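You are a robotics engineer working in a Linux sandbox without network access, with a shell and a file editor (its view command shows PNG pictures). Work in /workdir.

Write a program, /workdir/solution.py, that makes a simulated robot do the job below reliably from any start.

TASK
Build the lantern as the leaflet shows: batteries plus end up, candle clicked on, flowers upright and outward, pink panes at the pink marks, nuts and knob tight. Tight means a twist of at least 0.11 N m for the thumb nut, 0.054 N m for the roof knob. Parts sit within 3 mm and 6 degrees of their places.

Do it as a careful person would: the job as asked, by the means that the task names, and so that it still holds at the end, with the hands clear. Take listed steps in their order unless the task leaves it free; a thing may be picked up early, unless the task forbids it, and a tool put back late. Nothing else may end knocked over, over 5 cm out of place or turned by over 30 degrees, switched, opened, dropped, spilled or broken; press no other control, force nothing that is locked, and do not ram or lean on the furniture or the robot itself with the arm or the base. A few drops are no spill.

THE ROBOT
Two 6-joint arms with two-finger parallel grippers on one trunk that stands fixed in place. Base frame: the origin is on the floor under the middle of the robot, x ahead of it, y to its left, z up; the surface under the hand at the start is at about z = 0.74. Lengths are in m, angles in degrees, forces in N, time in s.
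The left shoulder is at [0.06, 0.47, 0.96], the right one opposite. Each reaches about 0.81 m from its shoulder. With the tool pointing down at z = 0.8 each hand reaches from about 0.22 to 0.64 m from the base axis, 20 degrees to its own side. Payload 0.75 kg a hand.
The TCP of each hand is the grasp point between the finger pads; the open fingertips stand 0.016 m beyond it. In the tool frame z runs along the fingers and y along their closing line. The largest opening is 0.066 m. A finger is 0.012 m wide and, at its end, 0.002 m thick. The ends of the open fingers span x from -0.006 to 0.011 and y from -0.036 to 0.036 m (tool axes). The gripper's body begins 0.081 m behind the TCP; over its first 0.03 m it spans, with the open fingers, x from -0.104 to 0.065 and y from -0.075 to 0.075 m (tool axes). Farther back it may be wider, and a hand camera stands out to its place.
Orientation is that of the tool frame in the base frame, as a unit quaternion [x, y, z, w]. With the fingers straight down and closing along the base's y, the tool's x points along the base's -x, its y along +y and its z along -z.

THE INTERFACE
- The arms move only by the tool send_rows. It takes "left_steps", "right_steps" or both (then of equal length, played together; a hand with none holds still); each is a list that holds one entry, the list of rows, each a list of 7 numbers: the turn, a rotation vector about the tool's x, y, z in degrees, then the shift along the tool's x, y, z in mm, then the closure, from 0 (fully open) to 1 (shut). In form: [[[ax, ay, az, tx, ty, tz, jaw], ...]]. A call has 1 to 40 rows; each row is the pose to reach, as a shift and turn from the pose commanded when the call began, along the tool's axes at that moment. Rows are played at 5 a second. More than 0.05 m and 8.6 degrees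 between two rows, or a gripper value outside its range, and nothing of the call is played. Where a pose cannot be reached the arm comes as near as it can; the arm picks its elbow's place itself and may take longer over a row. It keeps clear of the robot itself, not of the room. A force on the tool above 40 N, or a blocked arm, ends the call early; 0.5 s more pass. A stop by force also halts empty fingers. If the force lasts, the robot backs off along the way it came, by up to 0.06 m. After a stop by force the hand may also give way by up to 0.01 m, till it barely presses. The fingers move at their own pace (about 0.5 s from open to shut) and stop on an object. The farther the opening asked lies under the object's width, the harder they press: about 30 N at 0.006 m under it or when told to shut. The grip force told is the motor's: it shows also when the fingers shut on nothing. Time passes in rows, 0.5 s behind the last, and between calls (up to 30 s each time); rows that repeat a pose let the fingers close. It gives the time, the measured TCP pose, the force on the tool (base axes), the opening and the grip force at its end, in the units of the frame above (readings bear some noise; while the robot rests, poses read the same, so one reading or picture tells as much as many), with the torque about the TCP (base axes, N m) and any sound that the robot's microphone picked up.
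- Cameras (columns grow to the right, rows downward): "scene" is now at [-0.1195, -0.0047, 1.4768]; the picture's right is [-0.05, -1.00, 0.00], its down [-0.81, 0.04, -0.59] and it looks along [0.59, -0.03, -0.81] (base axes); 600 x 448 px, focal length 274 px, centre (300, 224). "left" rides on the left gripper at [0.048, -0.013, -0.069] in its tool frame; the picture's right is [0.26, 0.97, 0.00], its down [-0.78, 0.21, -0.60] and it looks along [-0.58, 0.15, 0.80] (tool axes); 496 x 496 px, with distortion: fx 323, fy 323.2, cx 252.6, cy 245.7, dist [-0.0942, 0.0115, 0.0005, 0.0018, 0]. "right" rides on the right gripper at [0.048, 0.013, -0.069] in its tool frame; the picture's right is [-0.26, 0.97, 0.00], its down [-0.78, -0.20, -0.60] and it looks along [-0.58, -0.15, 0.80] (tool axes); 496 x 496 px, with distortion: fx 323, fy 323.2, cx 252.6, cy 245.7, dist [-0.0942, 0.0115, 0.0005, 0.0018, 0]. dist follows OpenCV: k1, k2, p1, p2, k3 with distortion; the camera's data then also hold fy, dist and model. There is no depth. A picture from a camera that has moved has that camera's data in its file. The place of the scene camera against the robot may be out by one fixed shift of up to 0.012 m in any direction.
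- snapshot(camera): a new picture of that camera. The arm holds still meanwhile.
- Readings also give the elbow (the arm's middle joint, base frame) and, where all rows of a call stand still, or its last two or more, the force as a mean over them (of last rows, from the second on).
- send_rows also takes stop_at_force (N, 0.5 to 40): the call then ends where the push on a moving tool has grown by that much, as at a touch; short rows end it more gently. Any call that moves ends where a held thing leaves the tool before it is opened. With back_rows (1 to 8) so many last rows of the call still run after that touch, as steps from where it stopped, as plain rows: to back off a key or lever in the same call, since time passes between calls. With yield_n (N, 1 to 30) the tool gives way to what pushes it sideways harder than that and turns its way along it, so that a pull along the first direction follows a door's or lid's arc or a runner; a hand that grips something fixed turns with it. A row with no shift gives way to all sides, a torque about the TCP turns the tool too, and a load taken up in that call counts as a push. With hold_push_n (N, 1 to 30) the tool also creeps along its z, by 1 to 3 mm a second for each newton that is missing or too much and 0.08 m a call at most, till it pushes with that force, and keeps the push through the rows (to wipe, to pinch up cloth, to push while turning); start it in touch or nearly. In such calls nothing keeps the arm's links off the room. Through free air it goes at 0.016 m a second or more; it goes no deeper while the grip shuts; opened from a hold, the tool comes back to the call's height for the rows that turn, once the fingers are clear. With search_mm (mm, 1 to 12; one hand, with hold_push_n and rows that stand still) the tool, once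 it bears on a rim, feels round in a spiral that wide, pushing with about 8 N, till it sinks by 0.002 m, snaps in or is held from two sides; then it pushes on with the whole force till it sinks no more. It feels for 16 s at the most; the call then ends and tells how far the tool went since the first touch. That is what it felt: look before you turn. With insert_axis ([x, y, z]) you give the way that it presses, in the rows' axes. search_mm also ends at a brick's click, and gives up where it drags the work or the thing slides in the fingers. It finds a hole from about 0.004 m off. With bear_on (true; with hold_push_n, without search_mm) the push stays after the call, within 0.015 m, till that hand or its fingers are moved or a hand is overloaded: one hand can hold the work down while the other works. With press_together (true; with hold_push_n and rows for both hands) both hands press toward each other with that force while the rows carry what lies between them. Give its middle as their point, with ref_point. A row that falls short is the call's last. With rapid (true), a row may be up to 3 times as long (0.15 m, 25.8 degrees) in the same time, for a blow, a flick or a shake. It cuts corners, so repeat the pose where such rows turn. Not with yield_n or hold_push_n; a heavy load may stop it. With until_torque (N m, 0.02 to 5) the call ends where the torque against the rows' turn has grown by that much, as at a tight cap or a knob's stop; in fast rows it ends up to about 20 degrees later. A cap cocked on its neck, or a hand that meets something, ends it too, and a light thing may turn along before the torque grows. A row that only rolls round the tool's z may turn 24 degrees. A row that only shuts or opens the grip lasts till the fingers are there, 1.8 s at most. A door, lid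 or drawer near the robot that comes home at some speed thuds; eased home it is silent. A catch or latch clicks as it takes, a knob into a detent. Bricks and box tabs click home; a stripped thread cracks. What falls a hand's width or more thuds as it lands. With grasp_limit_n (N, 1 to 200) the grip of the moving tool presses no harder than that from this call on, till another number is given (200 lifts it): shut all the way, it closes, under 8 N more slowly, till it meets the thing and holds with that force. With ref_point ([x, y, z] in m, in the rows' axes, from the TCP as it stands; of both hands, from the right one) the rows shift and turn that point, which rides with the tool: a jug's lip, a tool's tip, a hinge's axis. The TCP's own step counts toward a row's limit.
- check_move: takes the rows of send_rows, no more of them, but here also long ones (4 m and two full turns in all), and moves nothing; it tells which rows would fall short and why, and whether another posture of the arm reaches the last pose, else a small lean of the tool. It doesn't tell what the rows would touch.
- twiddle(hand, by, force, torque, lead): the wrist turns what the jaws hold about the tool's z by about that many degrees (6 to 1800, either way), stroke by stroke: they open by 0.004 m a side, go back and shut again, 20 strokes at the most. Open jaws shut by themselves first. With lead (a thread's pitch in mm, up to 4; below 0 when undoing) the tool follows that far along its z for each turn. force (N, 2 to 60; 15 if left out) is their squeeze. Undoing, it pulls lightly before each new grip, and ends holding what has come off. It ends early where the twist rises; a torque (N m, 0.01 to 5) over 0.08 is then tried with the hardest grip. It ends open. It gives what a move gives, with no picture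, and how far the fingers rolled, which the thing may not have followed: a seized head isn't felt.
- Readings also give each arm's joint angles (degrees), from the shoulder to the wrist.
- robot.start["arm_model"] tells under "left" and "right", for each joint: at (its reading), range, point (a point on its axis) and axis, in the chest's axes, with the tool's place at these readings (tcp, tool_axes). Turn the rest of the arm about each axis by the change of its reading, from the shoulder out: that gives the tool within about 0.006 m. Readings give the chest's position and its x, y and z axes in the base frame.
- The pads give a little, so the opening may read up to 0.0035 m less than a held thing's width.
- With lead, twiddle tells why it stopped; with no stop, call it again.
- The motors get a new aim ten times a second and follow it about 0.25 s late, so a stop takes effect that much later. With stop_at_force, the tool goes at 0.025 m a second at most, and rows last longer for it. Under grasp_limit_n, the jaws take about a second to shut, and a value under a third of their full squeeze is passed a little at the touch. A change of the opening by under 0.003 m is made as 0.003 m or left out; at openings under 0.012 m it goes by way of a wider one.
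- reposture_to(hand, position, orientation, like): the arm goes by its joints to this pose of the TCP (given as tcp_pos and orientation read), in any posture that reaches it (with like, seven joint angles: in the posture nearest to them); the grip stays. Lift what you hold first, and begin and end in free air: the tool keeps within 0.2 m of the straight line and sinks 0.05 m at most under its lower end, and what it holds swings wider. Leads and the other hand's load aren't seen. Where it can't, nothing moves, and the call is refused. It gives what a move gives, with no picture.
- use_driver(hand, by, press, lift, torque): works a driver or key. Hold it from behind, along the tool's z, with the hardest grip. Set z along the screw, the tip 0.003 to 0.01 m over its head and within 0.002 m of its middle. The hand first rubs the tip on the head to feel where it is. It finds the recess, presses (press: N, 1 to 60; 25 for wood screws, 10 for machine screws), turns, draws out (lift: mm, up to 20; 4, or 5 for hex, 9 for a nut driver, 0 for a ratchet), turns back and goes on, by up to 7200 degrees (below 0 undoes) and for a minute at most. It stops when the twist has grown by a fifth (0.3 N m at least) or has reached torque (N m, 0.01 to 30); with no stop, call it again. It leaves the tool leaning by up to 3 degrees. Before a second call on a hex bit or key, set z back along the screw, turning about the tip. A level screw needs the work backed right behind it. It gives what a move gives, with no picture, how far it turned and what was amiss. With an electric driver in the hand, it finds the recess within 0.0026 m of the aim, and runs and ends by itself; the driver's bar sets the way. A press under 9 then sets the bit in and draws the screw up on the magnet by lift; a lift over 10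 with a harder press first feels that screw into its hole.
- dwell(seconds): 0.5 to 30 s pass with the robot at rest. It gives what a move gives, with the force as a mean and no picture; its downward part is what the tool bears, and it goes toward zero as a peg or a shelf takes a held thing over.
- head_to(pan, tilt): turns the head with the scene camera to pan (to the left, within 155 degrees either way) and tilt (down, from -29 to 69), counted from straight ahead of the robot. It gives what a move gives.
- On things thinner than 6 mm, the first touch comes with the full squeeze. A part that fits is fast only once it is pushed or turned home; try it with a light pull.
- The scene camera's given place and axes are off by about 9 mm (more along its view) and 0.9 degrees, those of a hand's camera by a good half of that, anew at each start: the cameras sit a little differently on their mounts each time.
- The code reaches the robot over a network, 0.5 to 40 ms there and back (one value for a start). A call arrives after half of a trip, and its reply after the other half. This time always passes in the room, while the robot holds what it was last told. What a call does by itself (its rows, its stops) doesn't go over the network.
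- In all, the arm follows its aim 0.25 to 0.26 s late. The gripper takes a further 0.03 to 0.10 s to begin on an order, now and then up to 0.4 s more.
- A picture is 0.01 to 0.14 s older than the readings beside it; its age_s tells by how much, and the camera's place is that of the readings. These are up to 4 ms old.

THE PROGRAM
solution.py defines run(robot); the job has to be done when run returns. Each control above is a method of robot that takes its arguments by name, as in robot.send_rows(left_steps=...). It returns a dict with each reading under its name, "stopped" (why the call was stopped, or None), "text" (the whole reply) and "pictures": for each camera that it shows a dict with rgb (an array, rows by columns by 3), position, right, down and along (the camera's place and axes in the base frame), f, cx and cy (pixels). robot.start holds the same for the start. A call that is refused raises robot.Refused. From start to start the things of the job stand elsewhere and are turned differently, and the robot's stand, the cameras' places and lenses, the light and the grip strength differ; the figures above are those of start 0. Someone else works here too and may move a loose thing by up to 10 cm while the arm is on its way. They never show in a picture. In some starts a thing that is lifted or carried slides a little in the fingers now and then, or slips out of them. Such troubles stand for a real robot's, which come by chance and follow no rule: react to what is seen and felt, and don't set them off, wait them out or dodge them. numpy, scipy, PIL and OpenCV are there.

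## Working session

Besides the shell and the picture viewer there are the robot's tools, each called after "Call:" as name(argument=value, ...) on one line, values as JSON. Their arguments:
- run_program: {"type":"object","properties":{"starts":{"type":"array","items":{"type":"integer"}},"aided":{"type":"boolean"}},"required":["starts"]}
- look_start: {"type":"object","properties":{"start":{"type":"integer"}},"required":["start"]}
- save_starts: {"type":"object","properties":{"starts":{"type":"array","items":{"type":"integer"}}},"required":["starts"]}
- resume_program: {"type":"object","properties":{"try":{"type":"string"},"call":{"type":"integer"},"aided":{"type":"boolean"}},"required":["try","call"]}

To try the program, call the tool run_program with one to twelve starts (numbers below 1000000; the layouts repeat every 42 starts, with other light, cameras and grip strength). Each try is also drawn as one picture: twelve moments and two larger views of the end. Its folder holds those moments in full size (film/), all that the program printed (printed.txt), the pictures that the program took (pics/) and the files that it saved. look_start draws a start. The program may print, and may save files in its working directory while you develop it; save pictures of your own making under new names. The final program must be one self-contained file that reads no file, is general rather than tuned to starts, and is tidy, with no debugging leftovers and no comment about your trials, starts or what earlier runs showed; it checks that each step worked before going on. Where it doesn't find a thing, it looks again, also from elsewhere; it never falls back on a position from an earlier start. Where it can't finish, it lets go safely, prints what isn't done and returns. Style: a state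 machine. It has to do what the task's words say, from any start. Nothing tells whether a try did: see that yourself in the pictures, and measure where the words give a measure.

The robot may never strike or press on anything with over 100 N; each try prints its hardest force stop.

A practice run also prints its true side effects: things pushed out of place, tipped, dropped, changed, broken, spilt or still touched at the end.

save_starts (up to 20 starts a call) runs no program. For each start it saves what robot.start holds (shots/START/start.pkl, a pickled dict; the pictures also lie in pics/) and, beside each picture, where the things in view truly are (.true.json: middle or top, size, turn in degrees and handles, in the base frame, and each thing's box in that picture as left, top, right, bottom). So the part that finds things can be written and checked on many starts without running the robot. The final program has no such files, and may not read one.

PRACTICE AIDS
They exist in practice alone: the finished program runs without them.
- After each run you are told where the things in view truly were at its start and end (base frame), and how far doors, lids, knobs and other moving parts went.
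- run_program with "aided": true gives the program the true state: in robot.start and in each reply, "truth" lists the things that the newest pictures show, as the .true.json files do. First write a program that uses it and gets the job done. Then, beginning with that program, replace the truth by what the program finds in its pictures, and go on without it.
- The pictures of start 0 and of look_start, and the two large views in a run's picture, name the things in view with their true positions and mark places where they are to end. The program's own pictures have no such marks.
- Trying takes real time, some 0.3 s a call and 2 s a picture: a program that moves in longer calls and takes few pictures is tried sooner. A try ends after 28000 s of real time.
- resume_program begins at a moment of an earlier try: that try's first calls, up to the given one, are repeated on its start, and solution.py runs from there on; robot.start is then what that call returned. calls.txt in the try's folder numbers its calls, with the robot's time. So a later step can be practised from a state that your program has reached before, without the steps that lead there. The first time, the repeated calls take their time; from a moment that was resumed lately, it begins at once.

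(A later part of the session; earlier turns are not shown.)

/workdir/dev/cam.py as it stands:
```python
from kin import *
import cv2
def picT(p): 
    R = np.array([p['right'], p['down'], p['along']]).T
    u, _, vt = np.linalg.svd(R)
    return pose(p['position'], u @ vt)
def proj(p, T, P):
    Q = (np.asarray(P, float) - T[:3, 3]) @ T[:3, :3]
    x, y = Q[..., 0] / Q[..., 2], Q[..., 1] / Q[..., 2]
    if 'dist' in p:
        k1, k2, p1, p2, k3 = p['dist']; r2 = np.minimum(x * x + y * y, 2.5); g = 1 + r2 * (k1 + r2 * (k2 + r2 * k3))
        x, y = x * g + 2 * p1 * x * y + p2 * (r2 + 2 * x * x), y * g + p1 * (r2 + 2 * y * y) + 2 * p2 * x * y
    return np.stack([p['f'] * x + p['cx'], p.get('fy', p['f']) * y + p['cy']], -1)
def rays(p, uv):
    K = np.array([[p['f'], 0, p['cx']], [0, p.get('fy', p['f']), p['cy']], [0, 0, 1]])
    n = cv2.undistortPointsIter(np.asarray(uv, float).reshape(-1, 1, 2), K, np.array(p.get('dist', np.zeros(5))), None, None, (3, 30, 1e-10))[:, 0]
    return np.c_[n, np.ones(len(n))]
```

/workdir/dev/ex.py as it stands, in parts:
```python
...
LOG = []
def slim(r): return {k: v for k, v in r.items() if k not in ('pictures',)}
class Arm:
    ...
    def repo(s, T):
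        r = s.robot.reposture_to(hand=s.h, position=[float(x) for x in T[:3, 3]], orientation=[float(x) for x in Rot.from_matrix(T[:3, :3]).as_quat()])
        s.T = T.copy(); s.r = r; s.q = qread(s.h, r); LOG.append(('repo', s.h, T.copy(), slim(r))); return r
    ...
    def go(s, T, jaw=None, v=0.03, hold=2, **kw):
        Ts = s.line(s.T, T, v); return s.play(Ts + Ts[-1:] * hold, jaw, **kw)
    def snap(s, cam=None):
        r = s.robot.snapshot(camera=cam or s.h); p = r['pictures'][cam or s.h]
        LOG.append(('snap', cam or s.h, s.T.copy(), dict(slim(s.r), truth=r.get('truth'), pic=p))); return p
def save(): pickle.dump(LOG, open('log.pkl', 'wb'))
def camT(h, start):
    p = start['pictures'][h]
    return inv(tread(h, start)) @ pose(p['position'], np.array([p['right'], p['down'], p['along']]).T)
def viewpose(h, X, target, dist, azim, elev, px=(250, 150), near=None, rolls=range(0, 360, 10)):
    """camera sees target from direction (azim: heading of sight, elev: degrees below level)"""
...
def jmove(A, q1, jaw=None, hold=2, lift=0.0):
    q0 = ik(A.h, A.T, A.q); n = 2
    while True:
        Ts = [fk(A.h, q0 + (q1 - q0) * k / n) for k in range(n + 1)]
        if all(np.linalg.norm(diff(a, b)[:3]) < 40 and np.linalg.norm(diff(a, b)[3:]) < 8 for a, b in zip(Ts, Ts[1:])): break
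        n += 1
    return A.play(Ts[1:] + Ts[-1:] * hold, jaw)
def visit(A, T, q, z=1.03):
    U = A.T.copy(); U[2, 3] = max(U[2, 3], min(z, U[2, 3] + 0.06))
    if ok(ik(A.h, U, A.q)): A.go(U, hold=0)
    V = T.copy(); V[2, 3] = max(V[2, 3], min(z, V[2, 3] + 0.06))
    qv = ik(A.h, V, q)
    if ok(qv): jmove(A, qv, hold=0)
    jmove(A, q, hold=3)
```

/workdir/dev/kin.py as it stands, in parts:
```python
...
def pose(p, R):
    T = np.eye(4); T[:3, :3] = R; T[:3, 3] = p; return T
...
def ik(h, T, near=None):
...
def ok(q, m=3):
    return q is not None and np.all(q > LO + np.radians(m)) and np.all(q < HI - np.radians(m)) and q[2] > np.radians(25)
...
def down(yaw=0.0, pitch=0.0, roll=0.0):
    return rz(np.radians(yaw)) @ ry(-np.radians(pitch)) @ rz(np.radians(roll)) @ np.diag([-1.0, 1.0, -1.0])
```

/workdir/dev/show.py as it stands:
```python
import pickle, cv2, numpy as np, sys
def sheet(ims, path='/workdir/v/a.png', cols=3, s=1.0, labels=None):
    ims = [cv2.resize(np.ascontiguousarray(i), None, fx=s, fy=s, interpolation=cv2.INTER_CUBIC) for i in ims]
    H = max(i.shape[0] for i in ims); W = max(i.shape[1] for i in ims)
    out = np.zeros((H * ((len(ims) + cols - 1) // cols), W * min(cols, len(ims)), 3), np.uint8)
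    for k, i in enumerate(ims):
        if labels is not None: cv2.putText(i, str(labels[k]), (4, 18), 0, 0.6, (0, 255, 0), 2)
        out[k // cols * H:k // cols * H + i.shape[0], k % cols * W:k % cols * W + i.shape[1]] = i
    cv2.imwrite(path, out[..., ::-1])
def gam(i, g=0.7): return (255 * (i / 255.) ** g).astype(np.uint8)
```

```bash
cd /workdir
cat > solution.py <<'EOF'
import sys; sys.path.insert(0, '/workdir/dev')
from ex import *
def run(robot):
    L, R = Arm(robot, 'left'), Arm(robot, 'right')
    X = {h: camT(h, robot.start) for h in ('left', 'right')}
    PL, PR = pose([0.28, 0.36, 1.08], down()), pose([0.28, -0.36, 1.08], down())
    L.repo(PL); R.repo(PR)
    L.go(pose([0.45, 0.40, 1.10], down(-10, 45))); R.go(pose([0.45, -0.40, 1.10], down(10, 45)))
    for j in (0, 0.3, 0.6, 0.85, 1.0):
        for A in (L, R): A.go(A.T, j, hold=4); A.snap(); print(len(LOG), A.h, j, A.r[A.h + '_finger_gap'])
    L.go(PL, 0); R.go(PR, 0)
    c = np.array([0.36, -0.06, 1.02])
    v = viewpose('left', X['left'], c + [0, 0, 0.06], 0.27, -75, 10, (250, 170), L.q)
    visit(L, *v)
    for yaw in (0, 45, 90, 135, 180, -45):
        T = pose(c, down(yaw)); q = ik('right', T, R.q)
        if not ok(q): print('skip', yaw); continue
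        jmove(R, q, 0.0); L.snap(); LOG[-1][3]['other'] = slim(R.r); print(len(LOG), yaw)
        if yaw in (0, 90, 180):
            R.go(R.T, 1.0, hold=4); L.snap(); LOG[-1][3]['other'] = slim(R.r)
    save()
EOF
```

```text
(no output)
```

Call:
run_program(starts=[4,9,0], aided=true)

```text
start 4: the program ran to its end; ended at 52 s after 45 calls; force stops 0; side effects: none; picture: runs/008_start4/film.png
truly, at the start (base frame, m): battery holder middle [0.405, -0.15, 0.774], turned -90.0 degrees; battery middle [0.605, -0.13, 0.765], turned 124.0 degrees; battery middle [0.415, -0.339, 0.776], turned -174.0 degrees; corner post middle [0.545, 0.15, 0.811], turned -90.0 degrees; corner post middle [0.545, 0.21, 0.811], turned -90.0 degrees; corner post middle [0.545, 0.27, 0.811], turned -90.0 degrees; corner post middle [0.545, 0.33, 0.811], turned -90.0 degrees; pink flower pane middle [0.553, -0.18, 0.807], turned -90.0 degrees; blue flower pane middle [0.553, -0.31, 0.807], turned -90.0 degrees; pink flower pane middle [0.483, -0.18, 0.807], turned -90.0 degrees; blue flower pane middle [0.483, -0.31, 0.807], turned -90.0 degrees; top frame middle [0.39, 0.3, 0.768], turned -90.0 degrees; lantern roof middle [0.312, 0.159, 0.778], turned -95.0 degrees; candle middle [0.405, -0.245, 0.793], turned 90.0 degrees; thumb nut middle [0.326, -0.091, 0.757], turned -140.0 degrees; thumb nut middle [0.261, -0.213, 0.746], turned 106.0 degrees
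truly, at the end (base frame, m): battery holder middle [0.405, -0.15, 0.774], turned -90.0 degrees; battery middle [0.605, -0.13, 0.765], turned 124.0 degrees; battery middle [0.415, -0.339, 0.776], turned -174.0 degrees; corner post middle [0.545, 0.15, 0.811], turned -90.0 degrees; corner post middle [0.545, 0.21, 0.811], turned -90.0 degrees; corner post middle [0.545, 0.27, 0.811], turned -90.0 degrees; corner post middle [0.545, 0.33, 0.811], turned -90.0 degrees; pink flower pane middle [0.553, -0.18, 0.807], turned -90.0 degrees; blue flower pane middle [0.553, -0.31, 0.807], turned -90.0 degrees; pink flower pane middle [0.483, -0.18, 0.807], turned -90.0 degrees; blue flower pane middle [0.483, -0.31, 0.807], turned -90.0 degrees; top frame middle [0.39, 0.3, 0.768], turned -90.0 degrees; lantern roof middle [0.312, 0.159, 0.778], turned -95.0 degrees; candle middle [0.405, -0.245, 0.793], turned 90.0 degrees; thumb nut middle [0.326, -0.091, 0.757], turned -140.0 degrees; thumb nut middle [0.261, -0.213, 0.746], turned 106.0 degrees
6 left 0 0.066
8 right 0 0.066
10 left 0.3 0.046
12 right 0.3 0.046
14 left 0.6 0.026
16 right 0.6 0.026
18 left 0.85 0.01
20 right 0.85 0.01
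22 left 1.0 0.0
24 right 1.0 0.0
31 0
35 45
37 90
41 135
43 180
skip -45

start 9: the program ran to its end; ended at 53 s after 45 calls; force stops 0; side effects: none; picture: runs/008_start9/film.png
truly, at the start (base frame, m): battery holder middle [0.455, -0.15, 0.774], turned -90.0 degrees; battery middle [0.334, -0.129, 0.776], turned 54.0 degrees; battery middle [0.673, -0.133, 0.747], turned 90.0 degrees; corner post middle [0.595, 0.15, 0.811], turned -90.0 degrees; corner post middle [0.595, 0.21, 0.811], turned -90.0 degrees; corner post middle [0.595, 0.27, 0.811], turned -90.0 degrees; corner post middle [0.595, 0.33, 0.811], turned -90.0 degrees; pink flower pane middle [0.603, -0.18, 0.807], turned -90.0 degrees; blue flower pane middle [0.603, -0.31, 0.807], turned -90.0 degrees; pink flower pane middle [0.533, -0.18, 0.807], turned -90.0 degrees; blue flower pane middle [0.533, -0.31, 0.807], turned -90.0 degrees; top frame middle [0.44, 0.3, 0.768], turned -90.0 degrees; lantern roof middle [0.387, 0.155, 0.778], turned 18.0 degrees; candle middle [0.455, -0.245, 0.793], turned 90.0 degrees; thumb nut middle [0.392, -0.067, 0.757], turned 26.0 degrees; thumb nut middle [0.313, -0.218, 0.751], turned -94.0 degrees
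truly, at the end (base frame, m): battery holder middle [0.455, -0.15, 0.774], turned -90.0 degrees; battery middle [0.334, -0.129, 0.776], turned 54.0 degrees; corner post middle [0.595, 0.15, 0.811], turned -90.0 degrees; corner post middle [0.595, 0.21, 0.811], turned -90.0 degrees; corner post middle [0.595, 0.27, 0.811], turned -90.0 degrees; pink flower pane middle [0.603, -0.18, 0.807], turned -90.0 degrees; blue flower pane middle [0.603, -0.31, 0.807], turned -90.0 degrees; pink flower pane middle [0.533, -0.18, 0.807], turned -90.0 degrees; blue flower pane middle [0.533, -0.31, 0.807], turned -90.0 degrees; top frame middle [0.44, 0.3, 0.768], turned -90.0 degrees; lantern roof middle [0.387, 0.155, 0.778], turned 18.0 degrees; candle middle [0.455, -0.245, 0.793], turned 90.0 degrees; thumb nut middle [0.392, -0.067, 0.757], turned 26.0 degrees; thumb nut middle [0.313, -0.218, 0.751], turned -94.0 degrees; thumb nut middle [0.302, -0.267, 0.746], turned -93.0 degrees; thumb nut middle [0.381, -0.322, 0.757], turned -155.0 degrees
6 left 0 0.0659
8 right 0 0.0659
10 left 0.3 0.0461
12 right 0.3 0.0461
14 left 0.6 0.0259
16 right 0.6 0.0259
18 left 0.85 0.0099
20 right 0.85 0.0099
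22 left 1.0 0.0
24 right 1.0 0.0
31 0
35 45
37 90
41 135
43 180
skip -45

start 0: the program ran to its end; ended at 51 s after 45 calls; force stops 0; side effects: none; picture: runs/008_start0/film.png
truly, at the start (base frame, m): battery holder middle [0.648, -0.26, 0.763], turned 127.0 degrees; corner post middle [0.545, 0.15, 0.811], turned -90.0 degrees; corner post middle [0.545, 0.21, 0.811], turned -90.0 degrees; corner post middle [0.545, 0.27, 0.811], turned -90.0 degrees; corner post middle [0.545, 0.33, 0.811], turned -90.0 degrees; pink flower pane middle [0.553, -0.18, 0.807], turned -90.0 degrees; blue flower pane middle [0.553, -0.31, 0.807], turned -90.0 degrees; pink flower pane middle [0.483, -0.18, 0.807], turned -90.0 degrees; blue flower pane middle [0.483, -0.31, 0.807], turned -90.0 degrees; top frame middle [0.39, 0.3, 0.768], turned -90.0 degrees; lantern roof middle [0.385, 0.155, 0.778], turned -90.0 degrees; candle middle [0.394, -0.304, 0.778], turned -74.0 degrees; thumb nut middle [0.281, -0.051, 0.757], turned -53.0 degrees; thumb nut middle [0.277, -0.149, 0.757], turned -68.0 degrees; thumb nut middle [0.249, -0.205, 0.746], turned 11.0 degrees; thumb nut middle [0.31, -0.314, 0.757], turned 146.0 degrees
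truly, at the end (base frame, m): battery holder middle [0.648, -0.26, 0.763], turned 127.0 degrees; corner post middle [0.545, 0.15, 0.811], turned -90.0 degrees; corner post middle [0.545, 0.21, 0.811], turned -90.0 degrees; corner post middle [0.545, 0.27, 0.811], turned -90.0 degrees; corner post middle [0.545, 0.33, 0.811], turned -90.0 degrees; pink flower pane middle [0.553, -0.18, 0.807], turned -90.0 degrees; blue flower pane middle [0.553, -0.31, 0.807], turned -90.0 degrees; pink flower pane middle [0.483, -0.18, 0.807], turned -90.0 degrees; blue flower pane middle [0.483, -0.31, 0.807], turned -90.0 degrees; top frame middle [0.39, 0.3, 0.768], turned -90.0 degrees; lantern roof middle [0.385, 0.155, 0.778], turned -90.0 degrees; candle middle [0.394, -0.304, 0.778], turned -74.0 degrees; thumb nut middle [0.281, -0.051, 0.757], turned -53.0 degrees; thumb nut middle [0.277, -0.149, 0.757], turned -68.0 degrees; thumb nut middle [0.249, -0.205, 0.746], turned 11.0 degrees; thumb nut middle [0.31, -0.314, 0.757], turned 146.0 degrees
6 left 0 0.066
8 right 0 0.066
10 left 0.3 0.046
12 right 0.3 0.046
14 left 0.6 0.026
16 right 0.6 0.026
18 left 0.85 0.0099
20 right 0.85 0.0099
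22 left 1.0 0.0
24 right 1.0 0.0
31 0
35 45
37 90
41 135
43 180
skip -45
```

```bash
cd /workdir; ls -l --time-style=full-iso runs/*/solution.py runs/*/log.pkl runs/*/film.png | tail -12
```

```text
-rw-r--r-- 1 agent agent  1177325 1970-01-01 00:00:00.000000000 +0000 runs/007_start4/film.png
-rw-r--r-- 1 agent agent 24177346 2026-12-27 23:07:58.293283786 +0000 runs/007_start4/log.pkl
-rw-r--r-- 1 agent agent     2005 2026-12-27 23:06:47.138643593 +0000 runs/007_start4/solution.py
-rw-r--r-- 1 agent agent   990976 1970-01-01 00:00:00.000000000 +0000 runs/008_start0/film.png
-rw-r--r-- 1 agent agent 13468050 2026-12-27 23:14:50.489298851 +0000 runs/008_start0/log.pkl
-rw-r--r-- 1 agent agent     1074 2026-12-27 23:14:24.561385368 +0000 runs/008_start0/solution.py
-rw-r--r-- 1 agent agent  1022698 1970-01-01 00:00:00.000000000 +0000 runs/008_start4/film.png
-rw-r--r-- 1 agent agent 13467789 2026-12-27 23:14:51.345298882 +0000 runs/008_start4/log.pkl
-rw-r--r-- 1 agent agent     1074 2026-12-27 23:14:24.331270472 +0000 runs/008_start4/solution.py
-rw-r--r-- 1 agent agent  1090095 1970-01-01 00:00:00.000000000 +0000 runs/008_start9/film.png
-rw-r--r-- 1 agent agent 13467851 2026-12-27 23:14:51.453298886 +0000 runs/008_start9/log.pkl
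-rw-r--r-- 1 agent agent     1074 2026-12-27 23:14:24.649223033 +0000 runs/008_start9/solution.py
```

```bash
cd /workdir/dev; python3 -c "
from show import *
L=pickle.load(open('../runs/008_start9/log.pkl','rb'))
ims=[];lab=[]
for n,l in enumerate(L):
    if l[0]=='snap' and 'other' in l[3]: ims.append(gam(l[3]['pic']['rgb'][::-1,::-1],0.6));lab.append(n+1)
sheet(ims,cols=4,s=1.0,labels=lab)
ims=[];lab=[]
for s in (4,9,0):
    L=pickle.load(open(f'../runs/008_start{s}/log.pkl','rb'))
    for n in (6,14,22,8,16,24): ims.append(gam(L[n-1][3]['pic']['rgb'],0.6));lab.append(f'{s}:{n}')
sheet(ims,'/workdir/v/b.png',cols=6,s=0.6,labels=lab)
"
```

```text
(no output)
```

View /workdir/v/a.png

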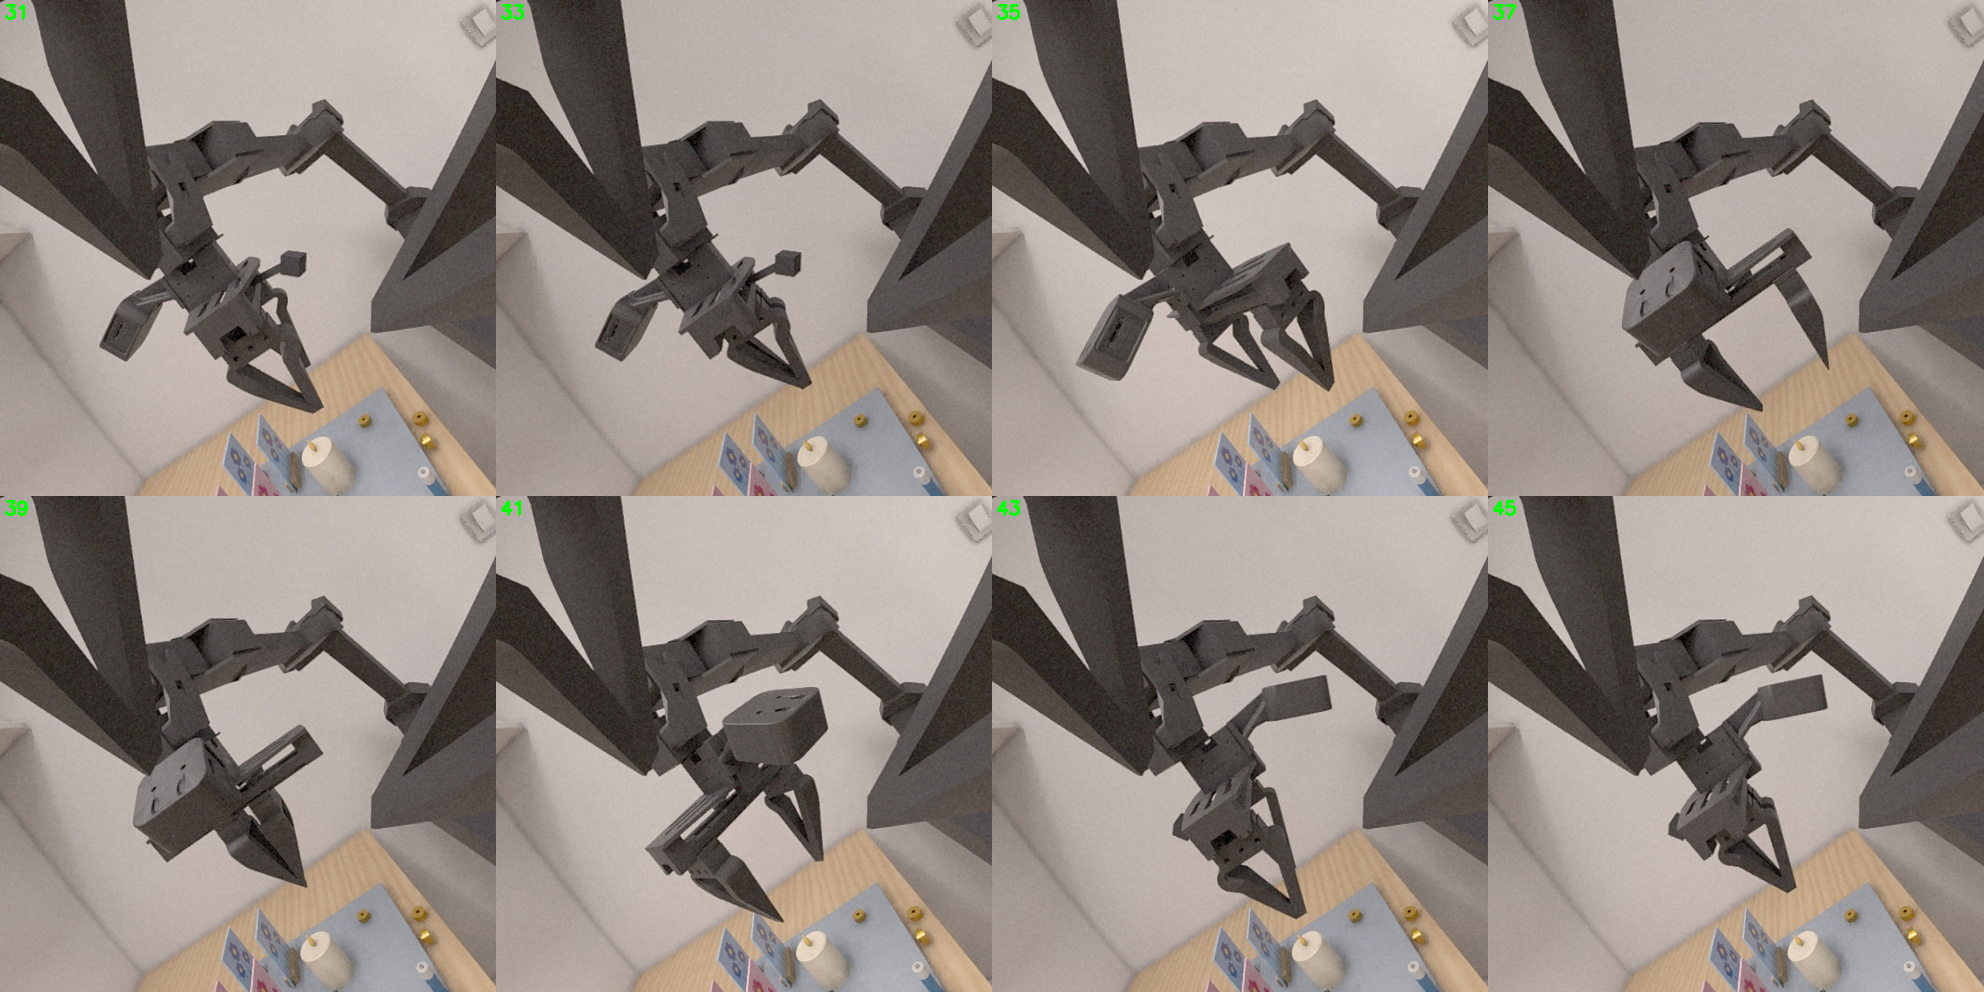

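View /workdir/v/b.png

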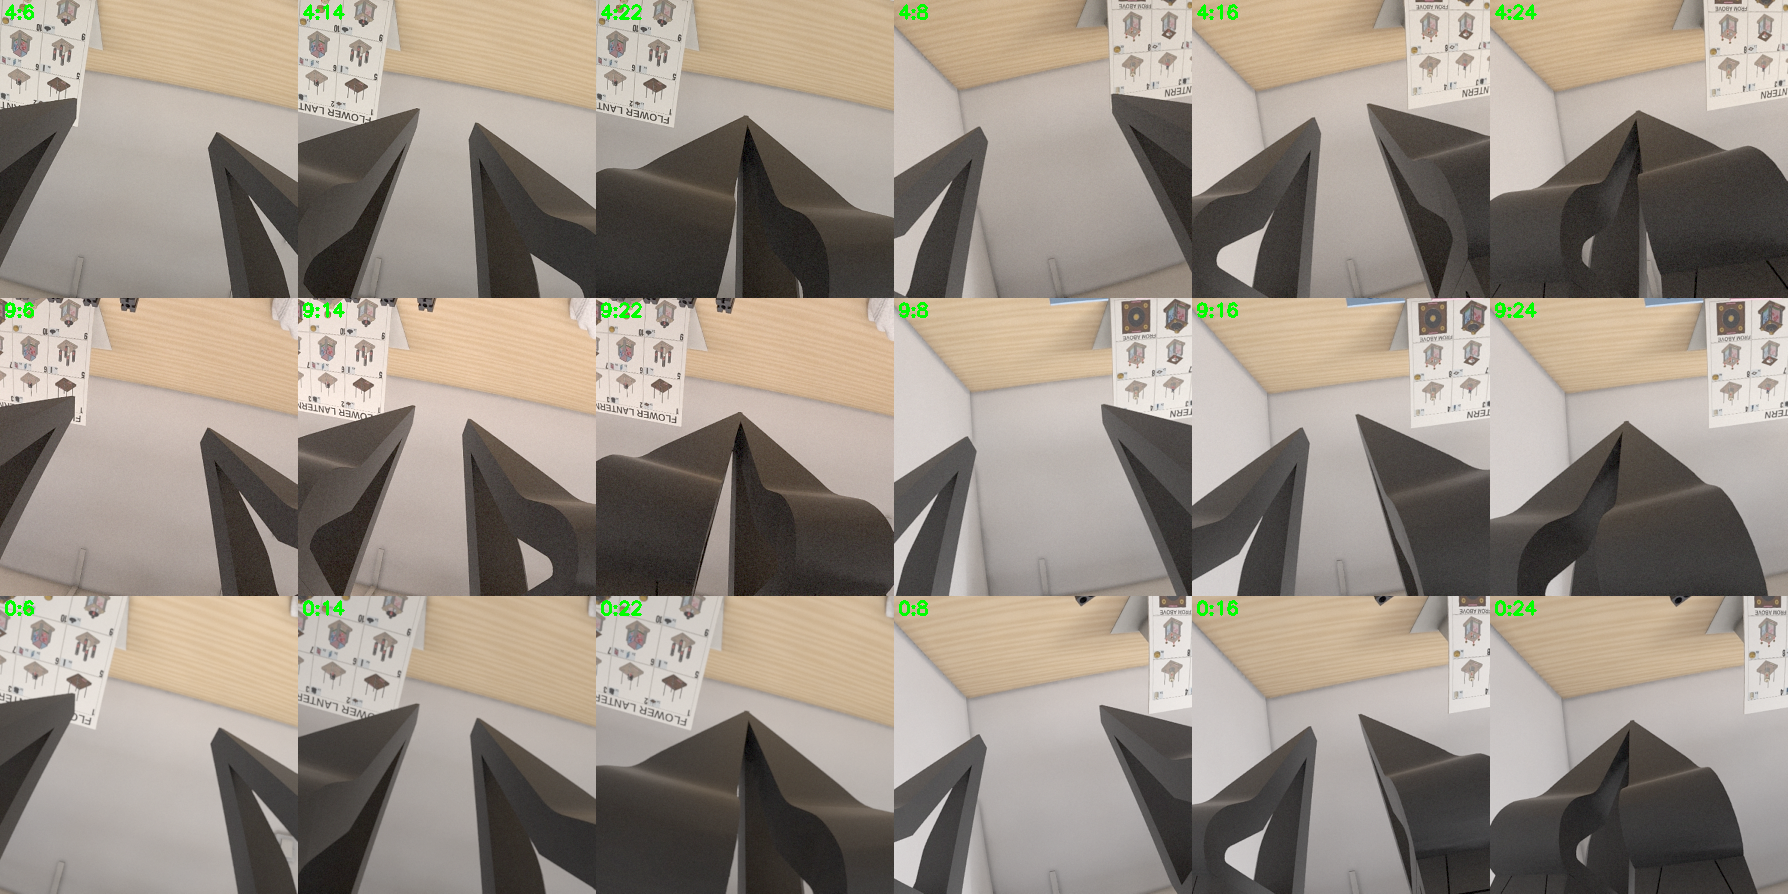

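```bash
mkdir -p /workdir/src; cd /workdir/src; cat > s00_head.py <<'EOF'
import itertools

import cv2
import numpy as np
from scipy.spatial import ConvexHull
from scipy.spatial.transform import Rotation

cv2.setNumThreads(1)
MM = 1e-3
DEG = np.pi / 180
UP = np.array([0.0, 0.0, 1.0])
HANDS = ("left", "right")


# ---------------------------------------------------------------- rigid motions

def rot_x(a):
    c, s = np.cos(a), np.sin(a)
    return np.array([[1, 0, 0], [0, c, -s], [0, s, c]])


def rot_y(a):
    c, s = np.cos(a), np.sin(a)
    return np.array([[c, 0, s], [0, 1, 0], [-s, 0, c]])


def rot_z(a):
    c, s = np.cos(a), np.sin(a)
    return np.array([[c, -s, 0], [s, c, 0], [0, 0, 1]])


def rot_exp(w):
    return cv2.Rodrigues(np.asarray(w, float))[0]


def rot_log(R):
    v = 0.5 * np.array([R[2, 1] - R[1, 2], R[0, 2] - R[2, 0], R[1, 0] - R[0, 1]])
    s, c = np.linalg.norm(v), 0.5 * (np.trace(R) - 1)
    if c < -0.9:
        return Rotation.from_matrix(R).as_rotvec()
    return v if s < 1e-9 else v * np.arctan2(s, c) / s


def pose(p=(0, 0, 0), R=None):
    T = np.eye(4)
    T[:3, 3] = p
    if R is not None:
        T[:3, :3] = R
    return T


def inverse(T):
    return pose(-T[:3, :3].T @ T[:3, 3], T[:3, :3].T)


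def apply(T, points):
    return np.asarray(points) @ T[:3, :3].T + T[:3, 3]


def shifted(T, d):
    return pose(T[:3, 3] + d, T[:3, :3])


def nudged(T, x):
    """T shifted by x[:3] and turned by x[3:] about its own origin, both in the parent's axes."""
    return pose(T[:3, 3] + x[:3], rot_exp(x[3:]) @ T[:3, :3])


def offset(A, B):
    """The x with nudged(B, x) == A."""
    return np.r_[A[:3, 3] - B[:3, 3], rot_log(A[:3, :3] @ B[:3, :3].T)]


def unit(v):
    return v / (np.linalg.norm(v, axis=-1, keepdims=True) + 1e-12)


def wrap(a, period=2 * np.pi):
    return (a + period / 2) % period - period / 2


def turn_onto(a, b):
    """The least rotation that takes the unit vector a to b."""
    axis = np.cross(a, b)
    if np.linalg.norm(axis) < 1e-9:
        axis = np.cross(a, [0.3, 0.8, 0.5])
    return rot_exp(unit(axis) * np.arccos(np.clip(a @ b, -1, 1)))


def spread(shift, turn):
    """A 6x6 covariance from standard deviations (numbers or triples)."""
    return np.diag(np.r_[np.broadcast_to(shift, 3), np.broadcast_to(turn, 3)] ** 2)
EOF
cat > s20_shape.py <<'EOF'
from s00_head import *


# ---------------------------------------------------------------- shapes

class Shape:
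    """A rigid thing as convex solids (to hide and to hit) and edges (to be seen)."""

    def __init__(self, step=2 * MM):
        self.step = step
        self.solids, self.rounds = [], []
        self.points, self.tangents = np.zeros((0, 3)), np.zeros((0, 3))

    def solid(self, corners):
        corners = np.asarray(corners, float)
        planes = np.unique(ConvexHull(corners).equations.round(7), axis=0)
        self.solids.append((planes, corners))

    def edge(self, points, tangents):
        self.points = np.vstack([self.points, points])
        self.tangents = np.vstack([self.tangents, tangents])

    def line(self, a, b):
        a, b = np.asarray(a, float), np.asarray(b, float)
        n = max(2, int(round(np.linalg.norm(b - a) / self.step)))
        t = (np.arange(n) + 1) / (n + 1)
        self.edge(a + t[:, None] * (b - a), np.tile(unit(b - a), (n, 1)))

    def loop(self, corners):
        for a, b in zip(corners, np.roll(corners, -1, axis=0)):
            self.line(a, b)

    def rectangle(self, x, y, z, dx, dy):
        self.loop([(x + i * dx / 2, y + j * dy / 2, z) for i, j in ((-1, -1), (1, -1), (1, 1), (-1, 1))])

    def circle(self, x, y, z, r):
        a = np.linspace(0, 2 * np.pi, max(12, int(2 * np.pi * r / self.step)), endpoint=False)
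        self.edge(np.c_[x + r * np.cos(a), y + r * np.sin(a), z + 0 * a], np.c_[-np.sin(a), np.cos(a), 0 * a])

    def box(self, x, y, z0, z1, dx, dy, edges=True):
        square = [(x + i * dx / 2, y + j * dy / 2) for i, j in ((-1, -1), (1, -1), (1, 1), (-1, 1))]
        self.solid([(*c, z) for c in square for z in (z0, z1)])
        if edges:
            self.rectangle(x, y, z0, dx, dy)
            self.rectangle(x, y, z1, dx, dy)
            for c in square:
                self.line((*c, z0), (*c, z1))

    def barrel(self, x, y, z0, z1, r0, r1=None, rims=(True, True), outline=True):
        r1 = r0 if r1 is None else r1
        a = np.linspace(0, 2 * np.pi, 8 if max(r0, r1) < 5 * MM else 16, endpoint=False)
        self.solid([(x + r * np.cos(t), y + r * np.sin(t), z) for r, z in ((r0, z0), (r1, z1)) for t in a])
        for show, r, z in zip(rims, (r0, r1), (z0, z1)):
            if show:
                self.circle(x, y, z, r)
        if outline:
            self.rounds.append((x, y, z0, z1, r0, r1))

    def edges_from(self, eye):
        """All edge samples, with the outlines of round solids as seen from eye."""
        points, tangents = [self.points], [self.tangents]
        for x, y, z0, z1, r0, r1 in self.rounds:
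            d = np.hypot(eye[0] - x, eye[1] - y)
            r_eye = r0 + (r1 - r0) * (eye[2] - z0) / (z1 - z0)
            if abs(r_eye) >= d:
                continue
            n = max(2, int(np.hypot(z1 - z0, r1 - r0) / self.step))
            t = ((np.arange(n) + 1) / (n + 1))[:, None]
            for side in (-1, 1):
                a = np.arctan2(eye[1] - y, eye[0] - x) + side * np.arccos(r_eye / d)
                p0, p1 = (np.array([x + r * np.cos(a), y + r * np.sin(a), z]) for r, z in ((r0, z0), (r1, z1)))
                points.append(p0 + t * (p1 - p0))
                tangents.append(np.tile(unit(p1 - p0), (n, 1)))
        return np.vstack(points), np.vstack(tangents)

    def hides(self, eye, points, slack=0.15 * MM):
        """Which points lie behind one of the solids; all in the shape's own frame."""
        hidden = np.zeros(len(points), bool)
        rays = points - eye
        for planes, _ in self.solids:
            start = planes[:, :3] @ eye + planes[:, 3] + slack
            rate = rays @ planes[:, :3].T
            t = -start / np.where(np.abs(rate) < 1e-12, 1e-12, rate)
            enter = np.where(rate < 0, t, 0).max(1)
            leave = np.where(rate >= 0, t, 1).min(1)
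            hidden |= np.maximum(enter, 0) < np.minimum(leave, 1)
        return hidden
EOF
cat > s30_vision.py <<'EOF'
from s20_shape import *


# ---------------------------------------------------------------- pictures and edge fitting

class Picture:
    """One camera picture with its lens, and the edge maps that fits are scored on."""

    def __init__(self, data):
        self.rgb = np.ascontiguousarray(data["rgb"])
        self.size = np.array(self.rgb.shape[1::-1])
        self.focal = np.array([data["f"], data.get("fy", data["f"])], float)
        self.centre = np.array([data["cx"], data["cy"]], float)
        self.dist = np.array(data.get("dist", np.zeros(5)), float)
        u, _, vt = np.linalg.svd(np.array([data["right"], data["down"], data["along"]]).T)
        self.told = pose(data["position"], u @ vt)
        self.smooth = cv2.GaussianBlur(self.rgb.astype(np.float32), (0, 0), 0.7)
        self.gx, self.gy = (cv2.Sobel(self.smooth, -1, i, 1 - i, ksize=3) / 8 for i in (1, 0))
        level = cv2.blur(self.smooth.mean(2), (5, 5))
        self.floor = 1.0 + 1.5 * float(np.median(np.abs(self.gx))) + 0.012 * level
        self.maps = {}

    def project(self, Q):
        """Pixels of points given in the camera's frame."""
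        z = np.maximum(Q[..., 2], 1e-3)
        x, y = Q[..., 0] / z, Q[..., 1] / z
        k1, k2, p1, p2, k3 = self.dist
        r2 = np.minimum(x * x + y * y, 2.5)
        g = 1 + r2 * (k1 + r2 * (k2 + r2 * k3))
        return self.centre + self.focal * np.stack([x * g + 2 * p1 * x * y + p2 * (r2 + 2 * x * x),
                                                    y * g + p1 * (r2 + 2 * y * y) + 2 * p2 * x * y], -1)

    def rays(self, pixels):
        K = np.array([[self.focal[0], 0, self.centre[0]], [0, self.focal[1], self.centre[1]], [0, 0, 1]])
        flat = cv2.undistortPointsIter(np.asarray(pixels, float).reshape(-1, 1, 2), K, self.dist, None, None, (3, 20, 1e-9))
        return unit(np.c_[flat[:, 0], np.ones(len(flat))])

    def inside(self, Q, margin=3):
        uv = self.project(Q)
        return (Q[..., 2] > 0.015) & (uv > margin).all(-1) & (uv < self.size - 1 - margin).all(-1)

    def sample(self, image, uv):
        uv = np.asarray(uv, np.float32)
        return cv2.remap(image, uv[..., 0], uv[..., 1], cv2.INTER_LINEAR, borderMode=cv2.BORDER_REPLICATE)

    def edge_map(self, reach):
        """For 8 directions: how well an edge of that direction passes within reach pixels."""
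        if 0 not in self.maps:
            maps = []
            for a in np.arange(8) * np.pi / 8:
                c, s = np.float32(np.cos(a)), np.float32(np.sin(a))
                across, along = (np.sqrt((g * g).mean(2)) for g in (self.gx * c + self.gy * s, self.gy * c - self.gx * s))
                m = np.maximum(across - 1.2 * along, 0) / self.floor
                maps.append(m * m / (1 + m * m))
            self.maps[0] = np.array(maps, np.float32)
        if reach not in self.maps:
            disc = cv2.getStructuringElement(cv2.MORPH_ELLIPSE, (2 * reach + 1,) * 2)
            wide = [cv2.GaussianBlur(cv2.dilate(m, disc), (0, 0), 0.3 + 0.6 * reach) for m in self.maps[0]]
            self.maps[reach] = np.array([m - 0.6 * cv2.blur(m, (8 * reach + 9,) * 2) for m in wide])
        return self.maps[reach]

    def find_edges(self, uv, normal, reach):
        """The offset along each normal to the best edge nearby, and that edge's weight."""
        steps = np.arange(-np.ceil(reach) - 1, np.ceil(reach) + 1.25, 0.5)
        tangent = normal @ [[0, 1], [-1, 0]]
        at = uv[:, None] + steps[None, :, None] * normal[:, None]
        gx, gy = (sum(self.sample(g, at + k * tangent[:, None]) for k in (-1.2, 0, 1.2)) / 3 for g in (self.gx, self.gy))
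        across = np.sqrt(((gx * normal[:, None, :1] + gy * normal[:, None, 1:]) ** 2).mean(2))
        along = np.sqrt(((gx * tangent[:, None, :1] + gy * tangent[:, None, 1:]) ** 2).mean(2))
        strength = np.maximum(across - 1.2 * along, 0)[:, 1:-1] / self.sample(self.floor, at)[:, 1:-1]
        before, here, after = across[:, :-2], across[:, 1:-1], across[:, 2:]
        weight = np.where((here >= before) & (here > after), strength ** 2 / (1 + strength ** 2), 0)
        merit = weight * (1 + strength) ** 0.3 * np.exp(-0.5 * (steps[1:-1] / (0.6 * reach)) ** 2)
        i, k = np.arange(len(uv)), merit.argmax(1)
        fine = 0.25 * (before[i, k] - after[i, k]) / np.minimum(before[i, k] - 2 * here[i, k] + after[i, k], -1e-6)
        return steps[1:-1][k] + np.clip(fine, -0.25, 0.25), weight[i, k]


class Fit:
    """Fits the pose of a rigid group of shapes to the edges of one or more pictures.

    views: (picture, camera pose, [(shape, pose) that may hide the group]) in one common frame.
    group: [(shape, pose in the group's frame)].
    """

    def __init__(self, views, group):
        self.views, self.group = views, group

    def visible(self, T, limit=900):
        """For each view the edge samples in sight: points and tangents in the group's frame."""
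        found = []
        for picture, camera, others in self.views:
            M = inverse(camera) @ T
            eye = inverse(M)[:3, 3]
            parts = [(A, *shape.edges_from(apply(inverse(A), eye))) for shape, A in self.group]
            P = np.vstack([apply(A, p) for A, p, _ in parts])
            D = np.vstack([d @ A[:3, :3].T for A, _, d in parts])
            sight = P - eye
            span = np.linalg.norm(np.cross(unit(sight), D), axis=1)
            keep = np.flatnonzero(picture.inside(apply(M, P)) & (span > 0.2))
            if len(keep) > 3 * limit:
                keep = keep[np.linspace(0, len(keep) - 1, 3 * limit).astype(int)]
            for shape, A in self.group:
                keep = keep[~shape.hides(apply(inverse(A), eye), apply(inverse(A), P[keep]))]
            for shape, A in others:
                B = inverse(A) @ T
                keep = keep[~shape.hides(apply(B, eye), apply(B, P[keep] - 1.5 * MM * unit(sight[keep])), -0.6 * MM)]
            if len(keep) > limit:
                keep = keep[np.linspace(0, len(keep) - 1, limit).astype(int)]
            found.append((P[keep], D[keep]))
        return found

    def linearise(self, T, seen):
        """For each view: pixels, edge normals and d(pixel)/d(nudge of T)."""
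        out = []
        for (picture, camera, _), (P, D) in zip(self.views, seen):
            R = camera[:3, :3]
            arm = P @ T[:3, :3].T
            Q = (arm + T[:3, 3] - camera[:3, 3]) @ R
            uv = picture.project(Q)
            slope = np.stack([(picture.project(Q + 1e-5 * R[k]) - uv) / 1e-5 for k in range(3)], -1)
            tangent = unit(np.einsum("nij,nj->ni", slope, D @ T[:3, :3].T))
            out.append((uv, tangent @ [[0, 1], [-1, 0]], np.concatenate([slope, np.cross(arm[:, None], slope)], -1)))
        return out

    def search(self, T, cov, keep=4, budget=2500):
        """Poses within about 2.5 sigma of T where many edges of the right direction lie."""
        lines = self.linearise(T, self.visible(T, 160))
        if sum(len(uv) for uv, _, _ in lines) < 12:
            return [T], 1.0
        values, vectors = np.linalg.eigh(cov)
        root = vectors * np.sqrt(np.maximum(values, 0))
        effect = np.vstack([np.einsum("ni,nij->nj", n, J) for _, n, J in lines]) @ root
        _, sizes, axes = np.linalg.svd(effect / np.sqrt(len(effect)), full_matrices=False)
        step = 1.3
        while np.prod(2 * np.floor(2.5 * sizes / step) + 1) > 2 * budget:
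            step *= 1.15
        counts = np.floor(2.5 * sizes / step).astype(int)
        if not counts.any():
            return [T], 1.0
        grid = np.array(list(itertools.product(*[np.arange(-c, c + 1) * step / (s + 1e-9) for c, s in zip(counts, sizes)])))
        grid = grid[(grid ** 2).sum(1) < 10]
        moves = grid @ axes @ root.T
        score = -0.004 * (grid ** 2).sum(1)
        for (picture, _, _), (uv, normal, J) in zip(self.views, lines):
            at = np.rint(uv + (moves @ J.reshape(-1, 6).T).reshape(len(moves), -1, 2)).astype(int)
            at = np.clip(at, 0, picture.size - 1)
            direction = np.rint(np.arctan2(normal[:, 1], normal[:, 0]) * 8 / np.pi).astype(int) % 8
            score += picture.edge_map(int(np.clip(round(0.6 * step), 1, 4)))[direction, at[..., 1], at[..., 0]].sum(1) / len(effect)
        best = []
        while len(best) < keep and score.max() > -1:
            k = score.argmax()
            best.append(nudged(T, moves[k]))
            score[np.linalg.norm((grid - grid[k]) * sizes, axis=1) < 2.1 * step] = -2
        return best, step

    def refine(self, T, prior, cov, reaches):
        """Returns the pose, the information that the pictures gave, and the share of edges found."""
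        stiffness = np.linalg.inv(cov)
        info, share, count = np.zeros((6, 6)), 0.0, 0
        for n, reach in enumerate(reaches):
            if n % 3 == 0:
                seen = self.visible(T)
                count = sum(len(P) for P, _ in seen)
                if count < 12:
                    return T, np.zeros((6, 6)), 0.0, count
            rows = [(np.einsum("ni,nij->nj", normal, J), *view[0].find_edges(uv, normal, reach))
                    for view, (uv, normal, J) in zip(self.views, self.linearise(T, seen)) if len(uv)]
            A, gap, weight = (np.concatenate(part) for part in zip(*rows))
            trust = 4.0 * min(1.0, 60 / count)
            x, away = np.zeros(6), offset(T, prior)
            for _ in range(4):
                w = weight / (1 + ((gap - A @ x) / (0.3 * reach)) ** 2) ** 2
                info = trust * (A.T * w) @ A
                x = np.linalg.solve(info + stiffness, trust * (A.T * w) @ gap - stiffness @ away)
            T = nudged(T, x)
            share = float((weight * np.exp(-0.5 * ((gap - A @ x) / 0.7) ** 2)).mean())
        return T, info, share, count

    def solve(self, prior, cov, keep=4):
        """Searches round the prior and refines; returns (pose, information, share, count)."""
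        starts, step = self.search(prior, cov, keep)
        rough = [self.refine(T, prior, cov, (max(3, 1.5 * step), max(3, step), 2.5)) for T in starts]
        stiffness = np.linalg.inv(cov)
        T = max(rough, key=lambda r: r[2] - 0.002 * offset(r[0], prior) @ stiffness @ offset(r[0], prior))[0]
        return self.refine(T, prior, cov, (2.5, 2, 2, 1.6, 1.6))
EOF
cd /workdir/dev; python3 -c "
from show import *
L=pickle.load(open('../runs/008_start9/log.pkl','rb'))
im=gam(L[5][3]['pic']['rgb'],0.5);im2=gam(L[13][3]['pic']['rgb'],0.5)
def grid(im):
    im=cv2.resize(im,None,fx=2,fy=2,interpolation=cv2.INTER_CUBIC)
    for k in range(0,496,50):
        cv2.line(im,(2*k,0),(2*k,991),(255,255,0),1);cv2.line(im,(0,2*k),(991,2*k),(255,255,0),1);cv2.putText(im,str(k),(2*k+2,292),0,.5,(255,0,0),1);cv2.putText(im,str(k),(2,2*k-2),0,.5,(255,0,0),1)
    return im[270:]
sheet([grid(im),grid(im2)],cols=2)
"
```

```text
(no output)
```

View /workdir/v/a.png

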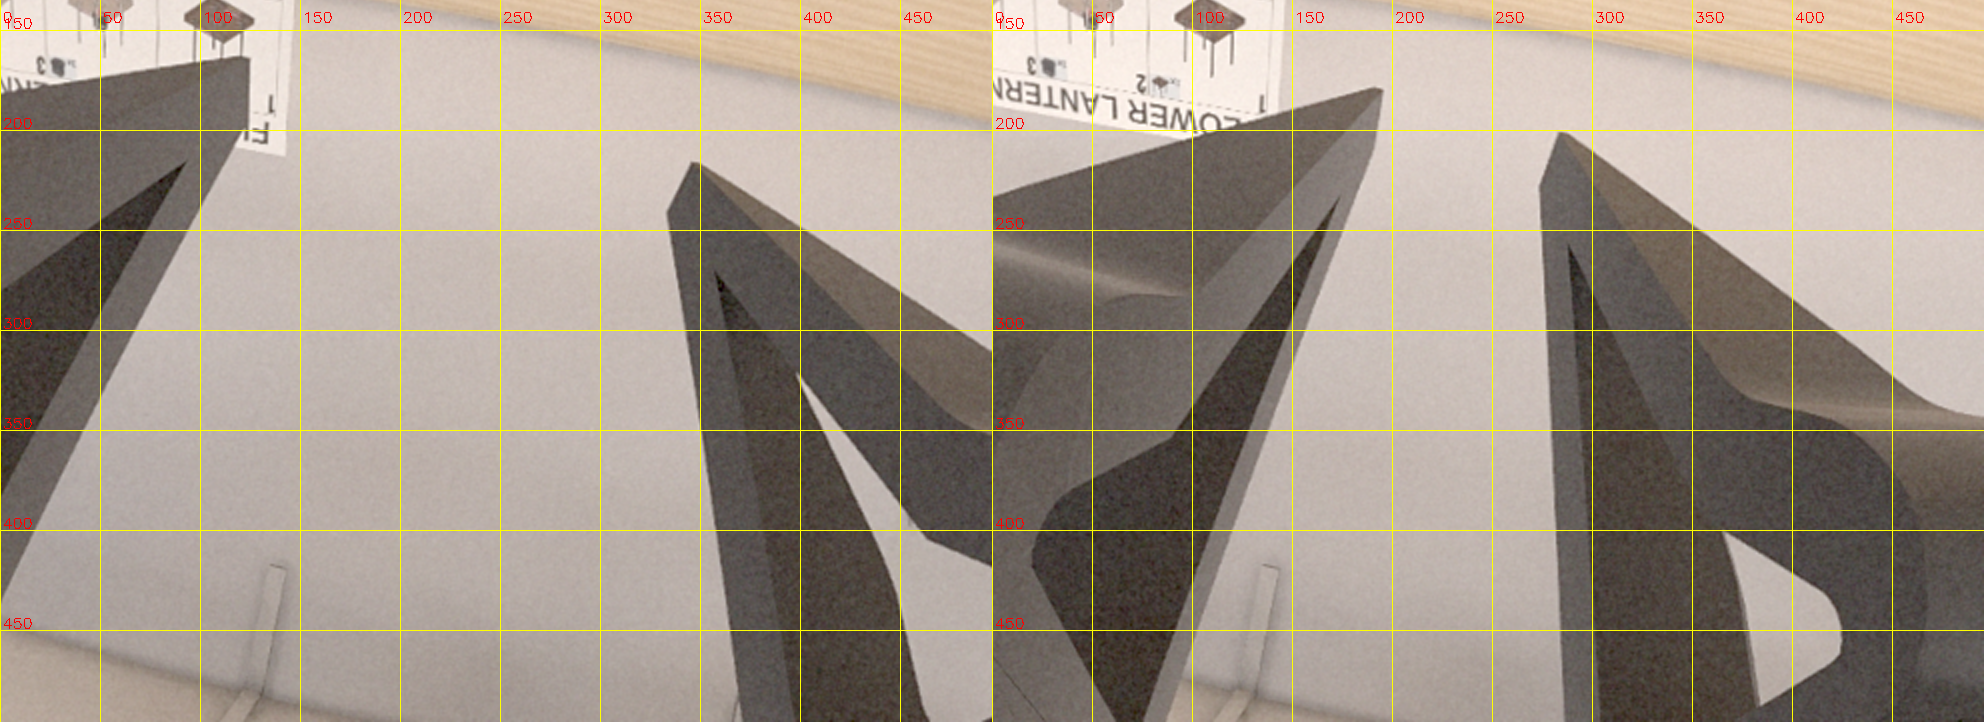

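```bash
cd /workdir/dev; cat > fitfinger.py <<'EOF'
import sys; sys.path.insert(0,'../src')
from s30_vision import *
import pickle
from scipy.optimize import least_squares
np.set_printoptions(precision=4,suppress=True,linewidth=200)
def nominal(h):
    s=1 if h=='left' else -1
    R=np.array([[s*0.2563,0.9666,0],[-0.7757,s*0.2052,-0.5967],[-0.5766,s*0.153,0.8025]]).T
    u,_,vt=np.linalg.svd(R); return pose([0.048,-s*0.0128,-0.0688],u@vt)
L=pickle.load(open('../runs/008_start9/log.pkl','rb'))
pic=Picture(L[5][3]['pic'])
obs={ (0.066,-1):dict(B=(124.5,164),A=(124.5,197),C=(0,435),H=(93,215),HP=(0,280),HM=(0,382),O=(0,182)),
(0.066,1):dict(B=(346,216),A=(333.5,241),C=(371,495),H=(357,270),D=(475,340),O=(495,311),HP=(463,403),HM=(397,495)),
(0.026,-1):dict(B=(195,179),A=(191.5,207),C=(87,495),H=(173,233),HP=(89,354),D=(100,281),O=(0,233)),
(0.026,1):dict(B=(283.5,201),A=(273.5,229),C=(286,495),H=(288,256),D=(365,322),O=(455,332),HP=(366,401))}
def hit(X,g,s,uv):
    d=X[:3,:3]@pic.rays([uv])[0]; return X[:3,3]+d*(s*g/2-X[1,3])/d[1]
def res(x):
    X=nudged(nominal('left'),x[:6]); P=dict(A=x[6:8],B=x[8:10],H=x[10:12]); r=[]
    for (g,s),o in obs.items():
        for k in P: r+=list(pic.project(apply(inverse(X),[P[k][0],s*g/2,P[k][1]]))-o[k])
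    return np.r_[r,x[:3]/0.003,x[3:6]/0.005]
x=least_squares(res,[0]*6+[-.006,.016,.006,.016,0,0]).x
print(x,res(x))
X=nudged(nominal('left'),x[:6])
for (g,s),o in obs.items(): print(g,s,{k:(hit(X,g,s,v)[[0,2]]*1000).round(1) for k,v in o.items() if k!='O'})
EOF
python3 fitfinger.py
```

```text
[-0.      0.0062 -0.      0.006  -0.      0.0044 -0.004   0.0152  0.0062  0.0147  0.0027 -0.007 ] [-1.0482 -2.1582 -0.5084 -0.1849 -0.2849 -0.0402 -0.9573  0.1644 -0.0223 -0.3542  2.3308  1.3141 -1.5906  2.3559 -0.1758  0.8045  5.5162  0.1355 -0.5889 -1.2413 -0.4703 -0.5608 -3.1482 -0.3919
 -0.      2.0779 -0.      1.2097 -0.      0.8778]
0.066 -1 {'B': array([ 5.9, 15.1]), 'A': array([-5.3, 16.2]), 'C': array([-13.2, -49.4]), 'H': array([ 2.5, -6.8]), 'HP': array([ 11.9, -38.7]), 'HM': array([ -3.9, -45.1])}
0.066 1 {'B': array([ 6.1, 14.5]), 'A': array([-3.5, 14.6]), 'C': array([-15.8, -51. ]), 'H': array([ 2. , -5.7]), 'D': array([ 20.5, -41.6]), 'HP': array([ 13.4, -47.4]), 'HM': array([ -7.8, -53.1])}
0.026 -1 {'B': array([ 6.4, 14.8]), 'A': array([-6., 20.]), 'C': array([  8.8, -60.3]), 'H': array([  9.9, -17.1]), 'HP': array([ 26.5, -55.8]), 'D': array([ 31.2, -53.1])}
0.026 1 {'B': array([ 6.5, 13.9]), 'A': array([-3.6, 13.8]), 'C': array([ -7.4, -54. ]), 'H': array([ 4.5, -9.3]), 'D': array([ 23.4, -44.6]), 'HP': array([ 19.5, -52.1])}
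```

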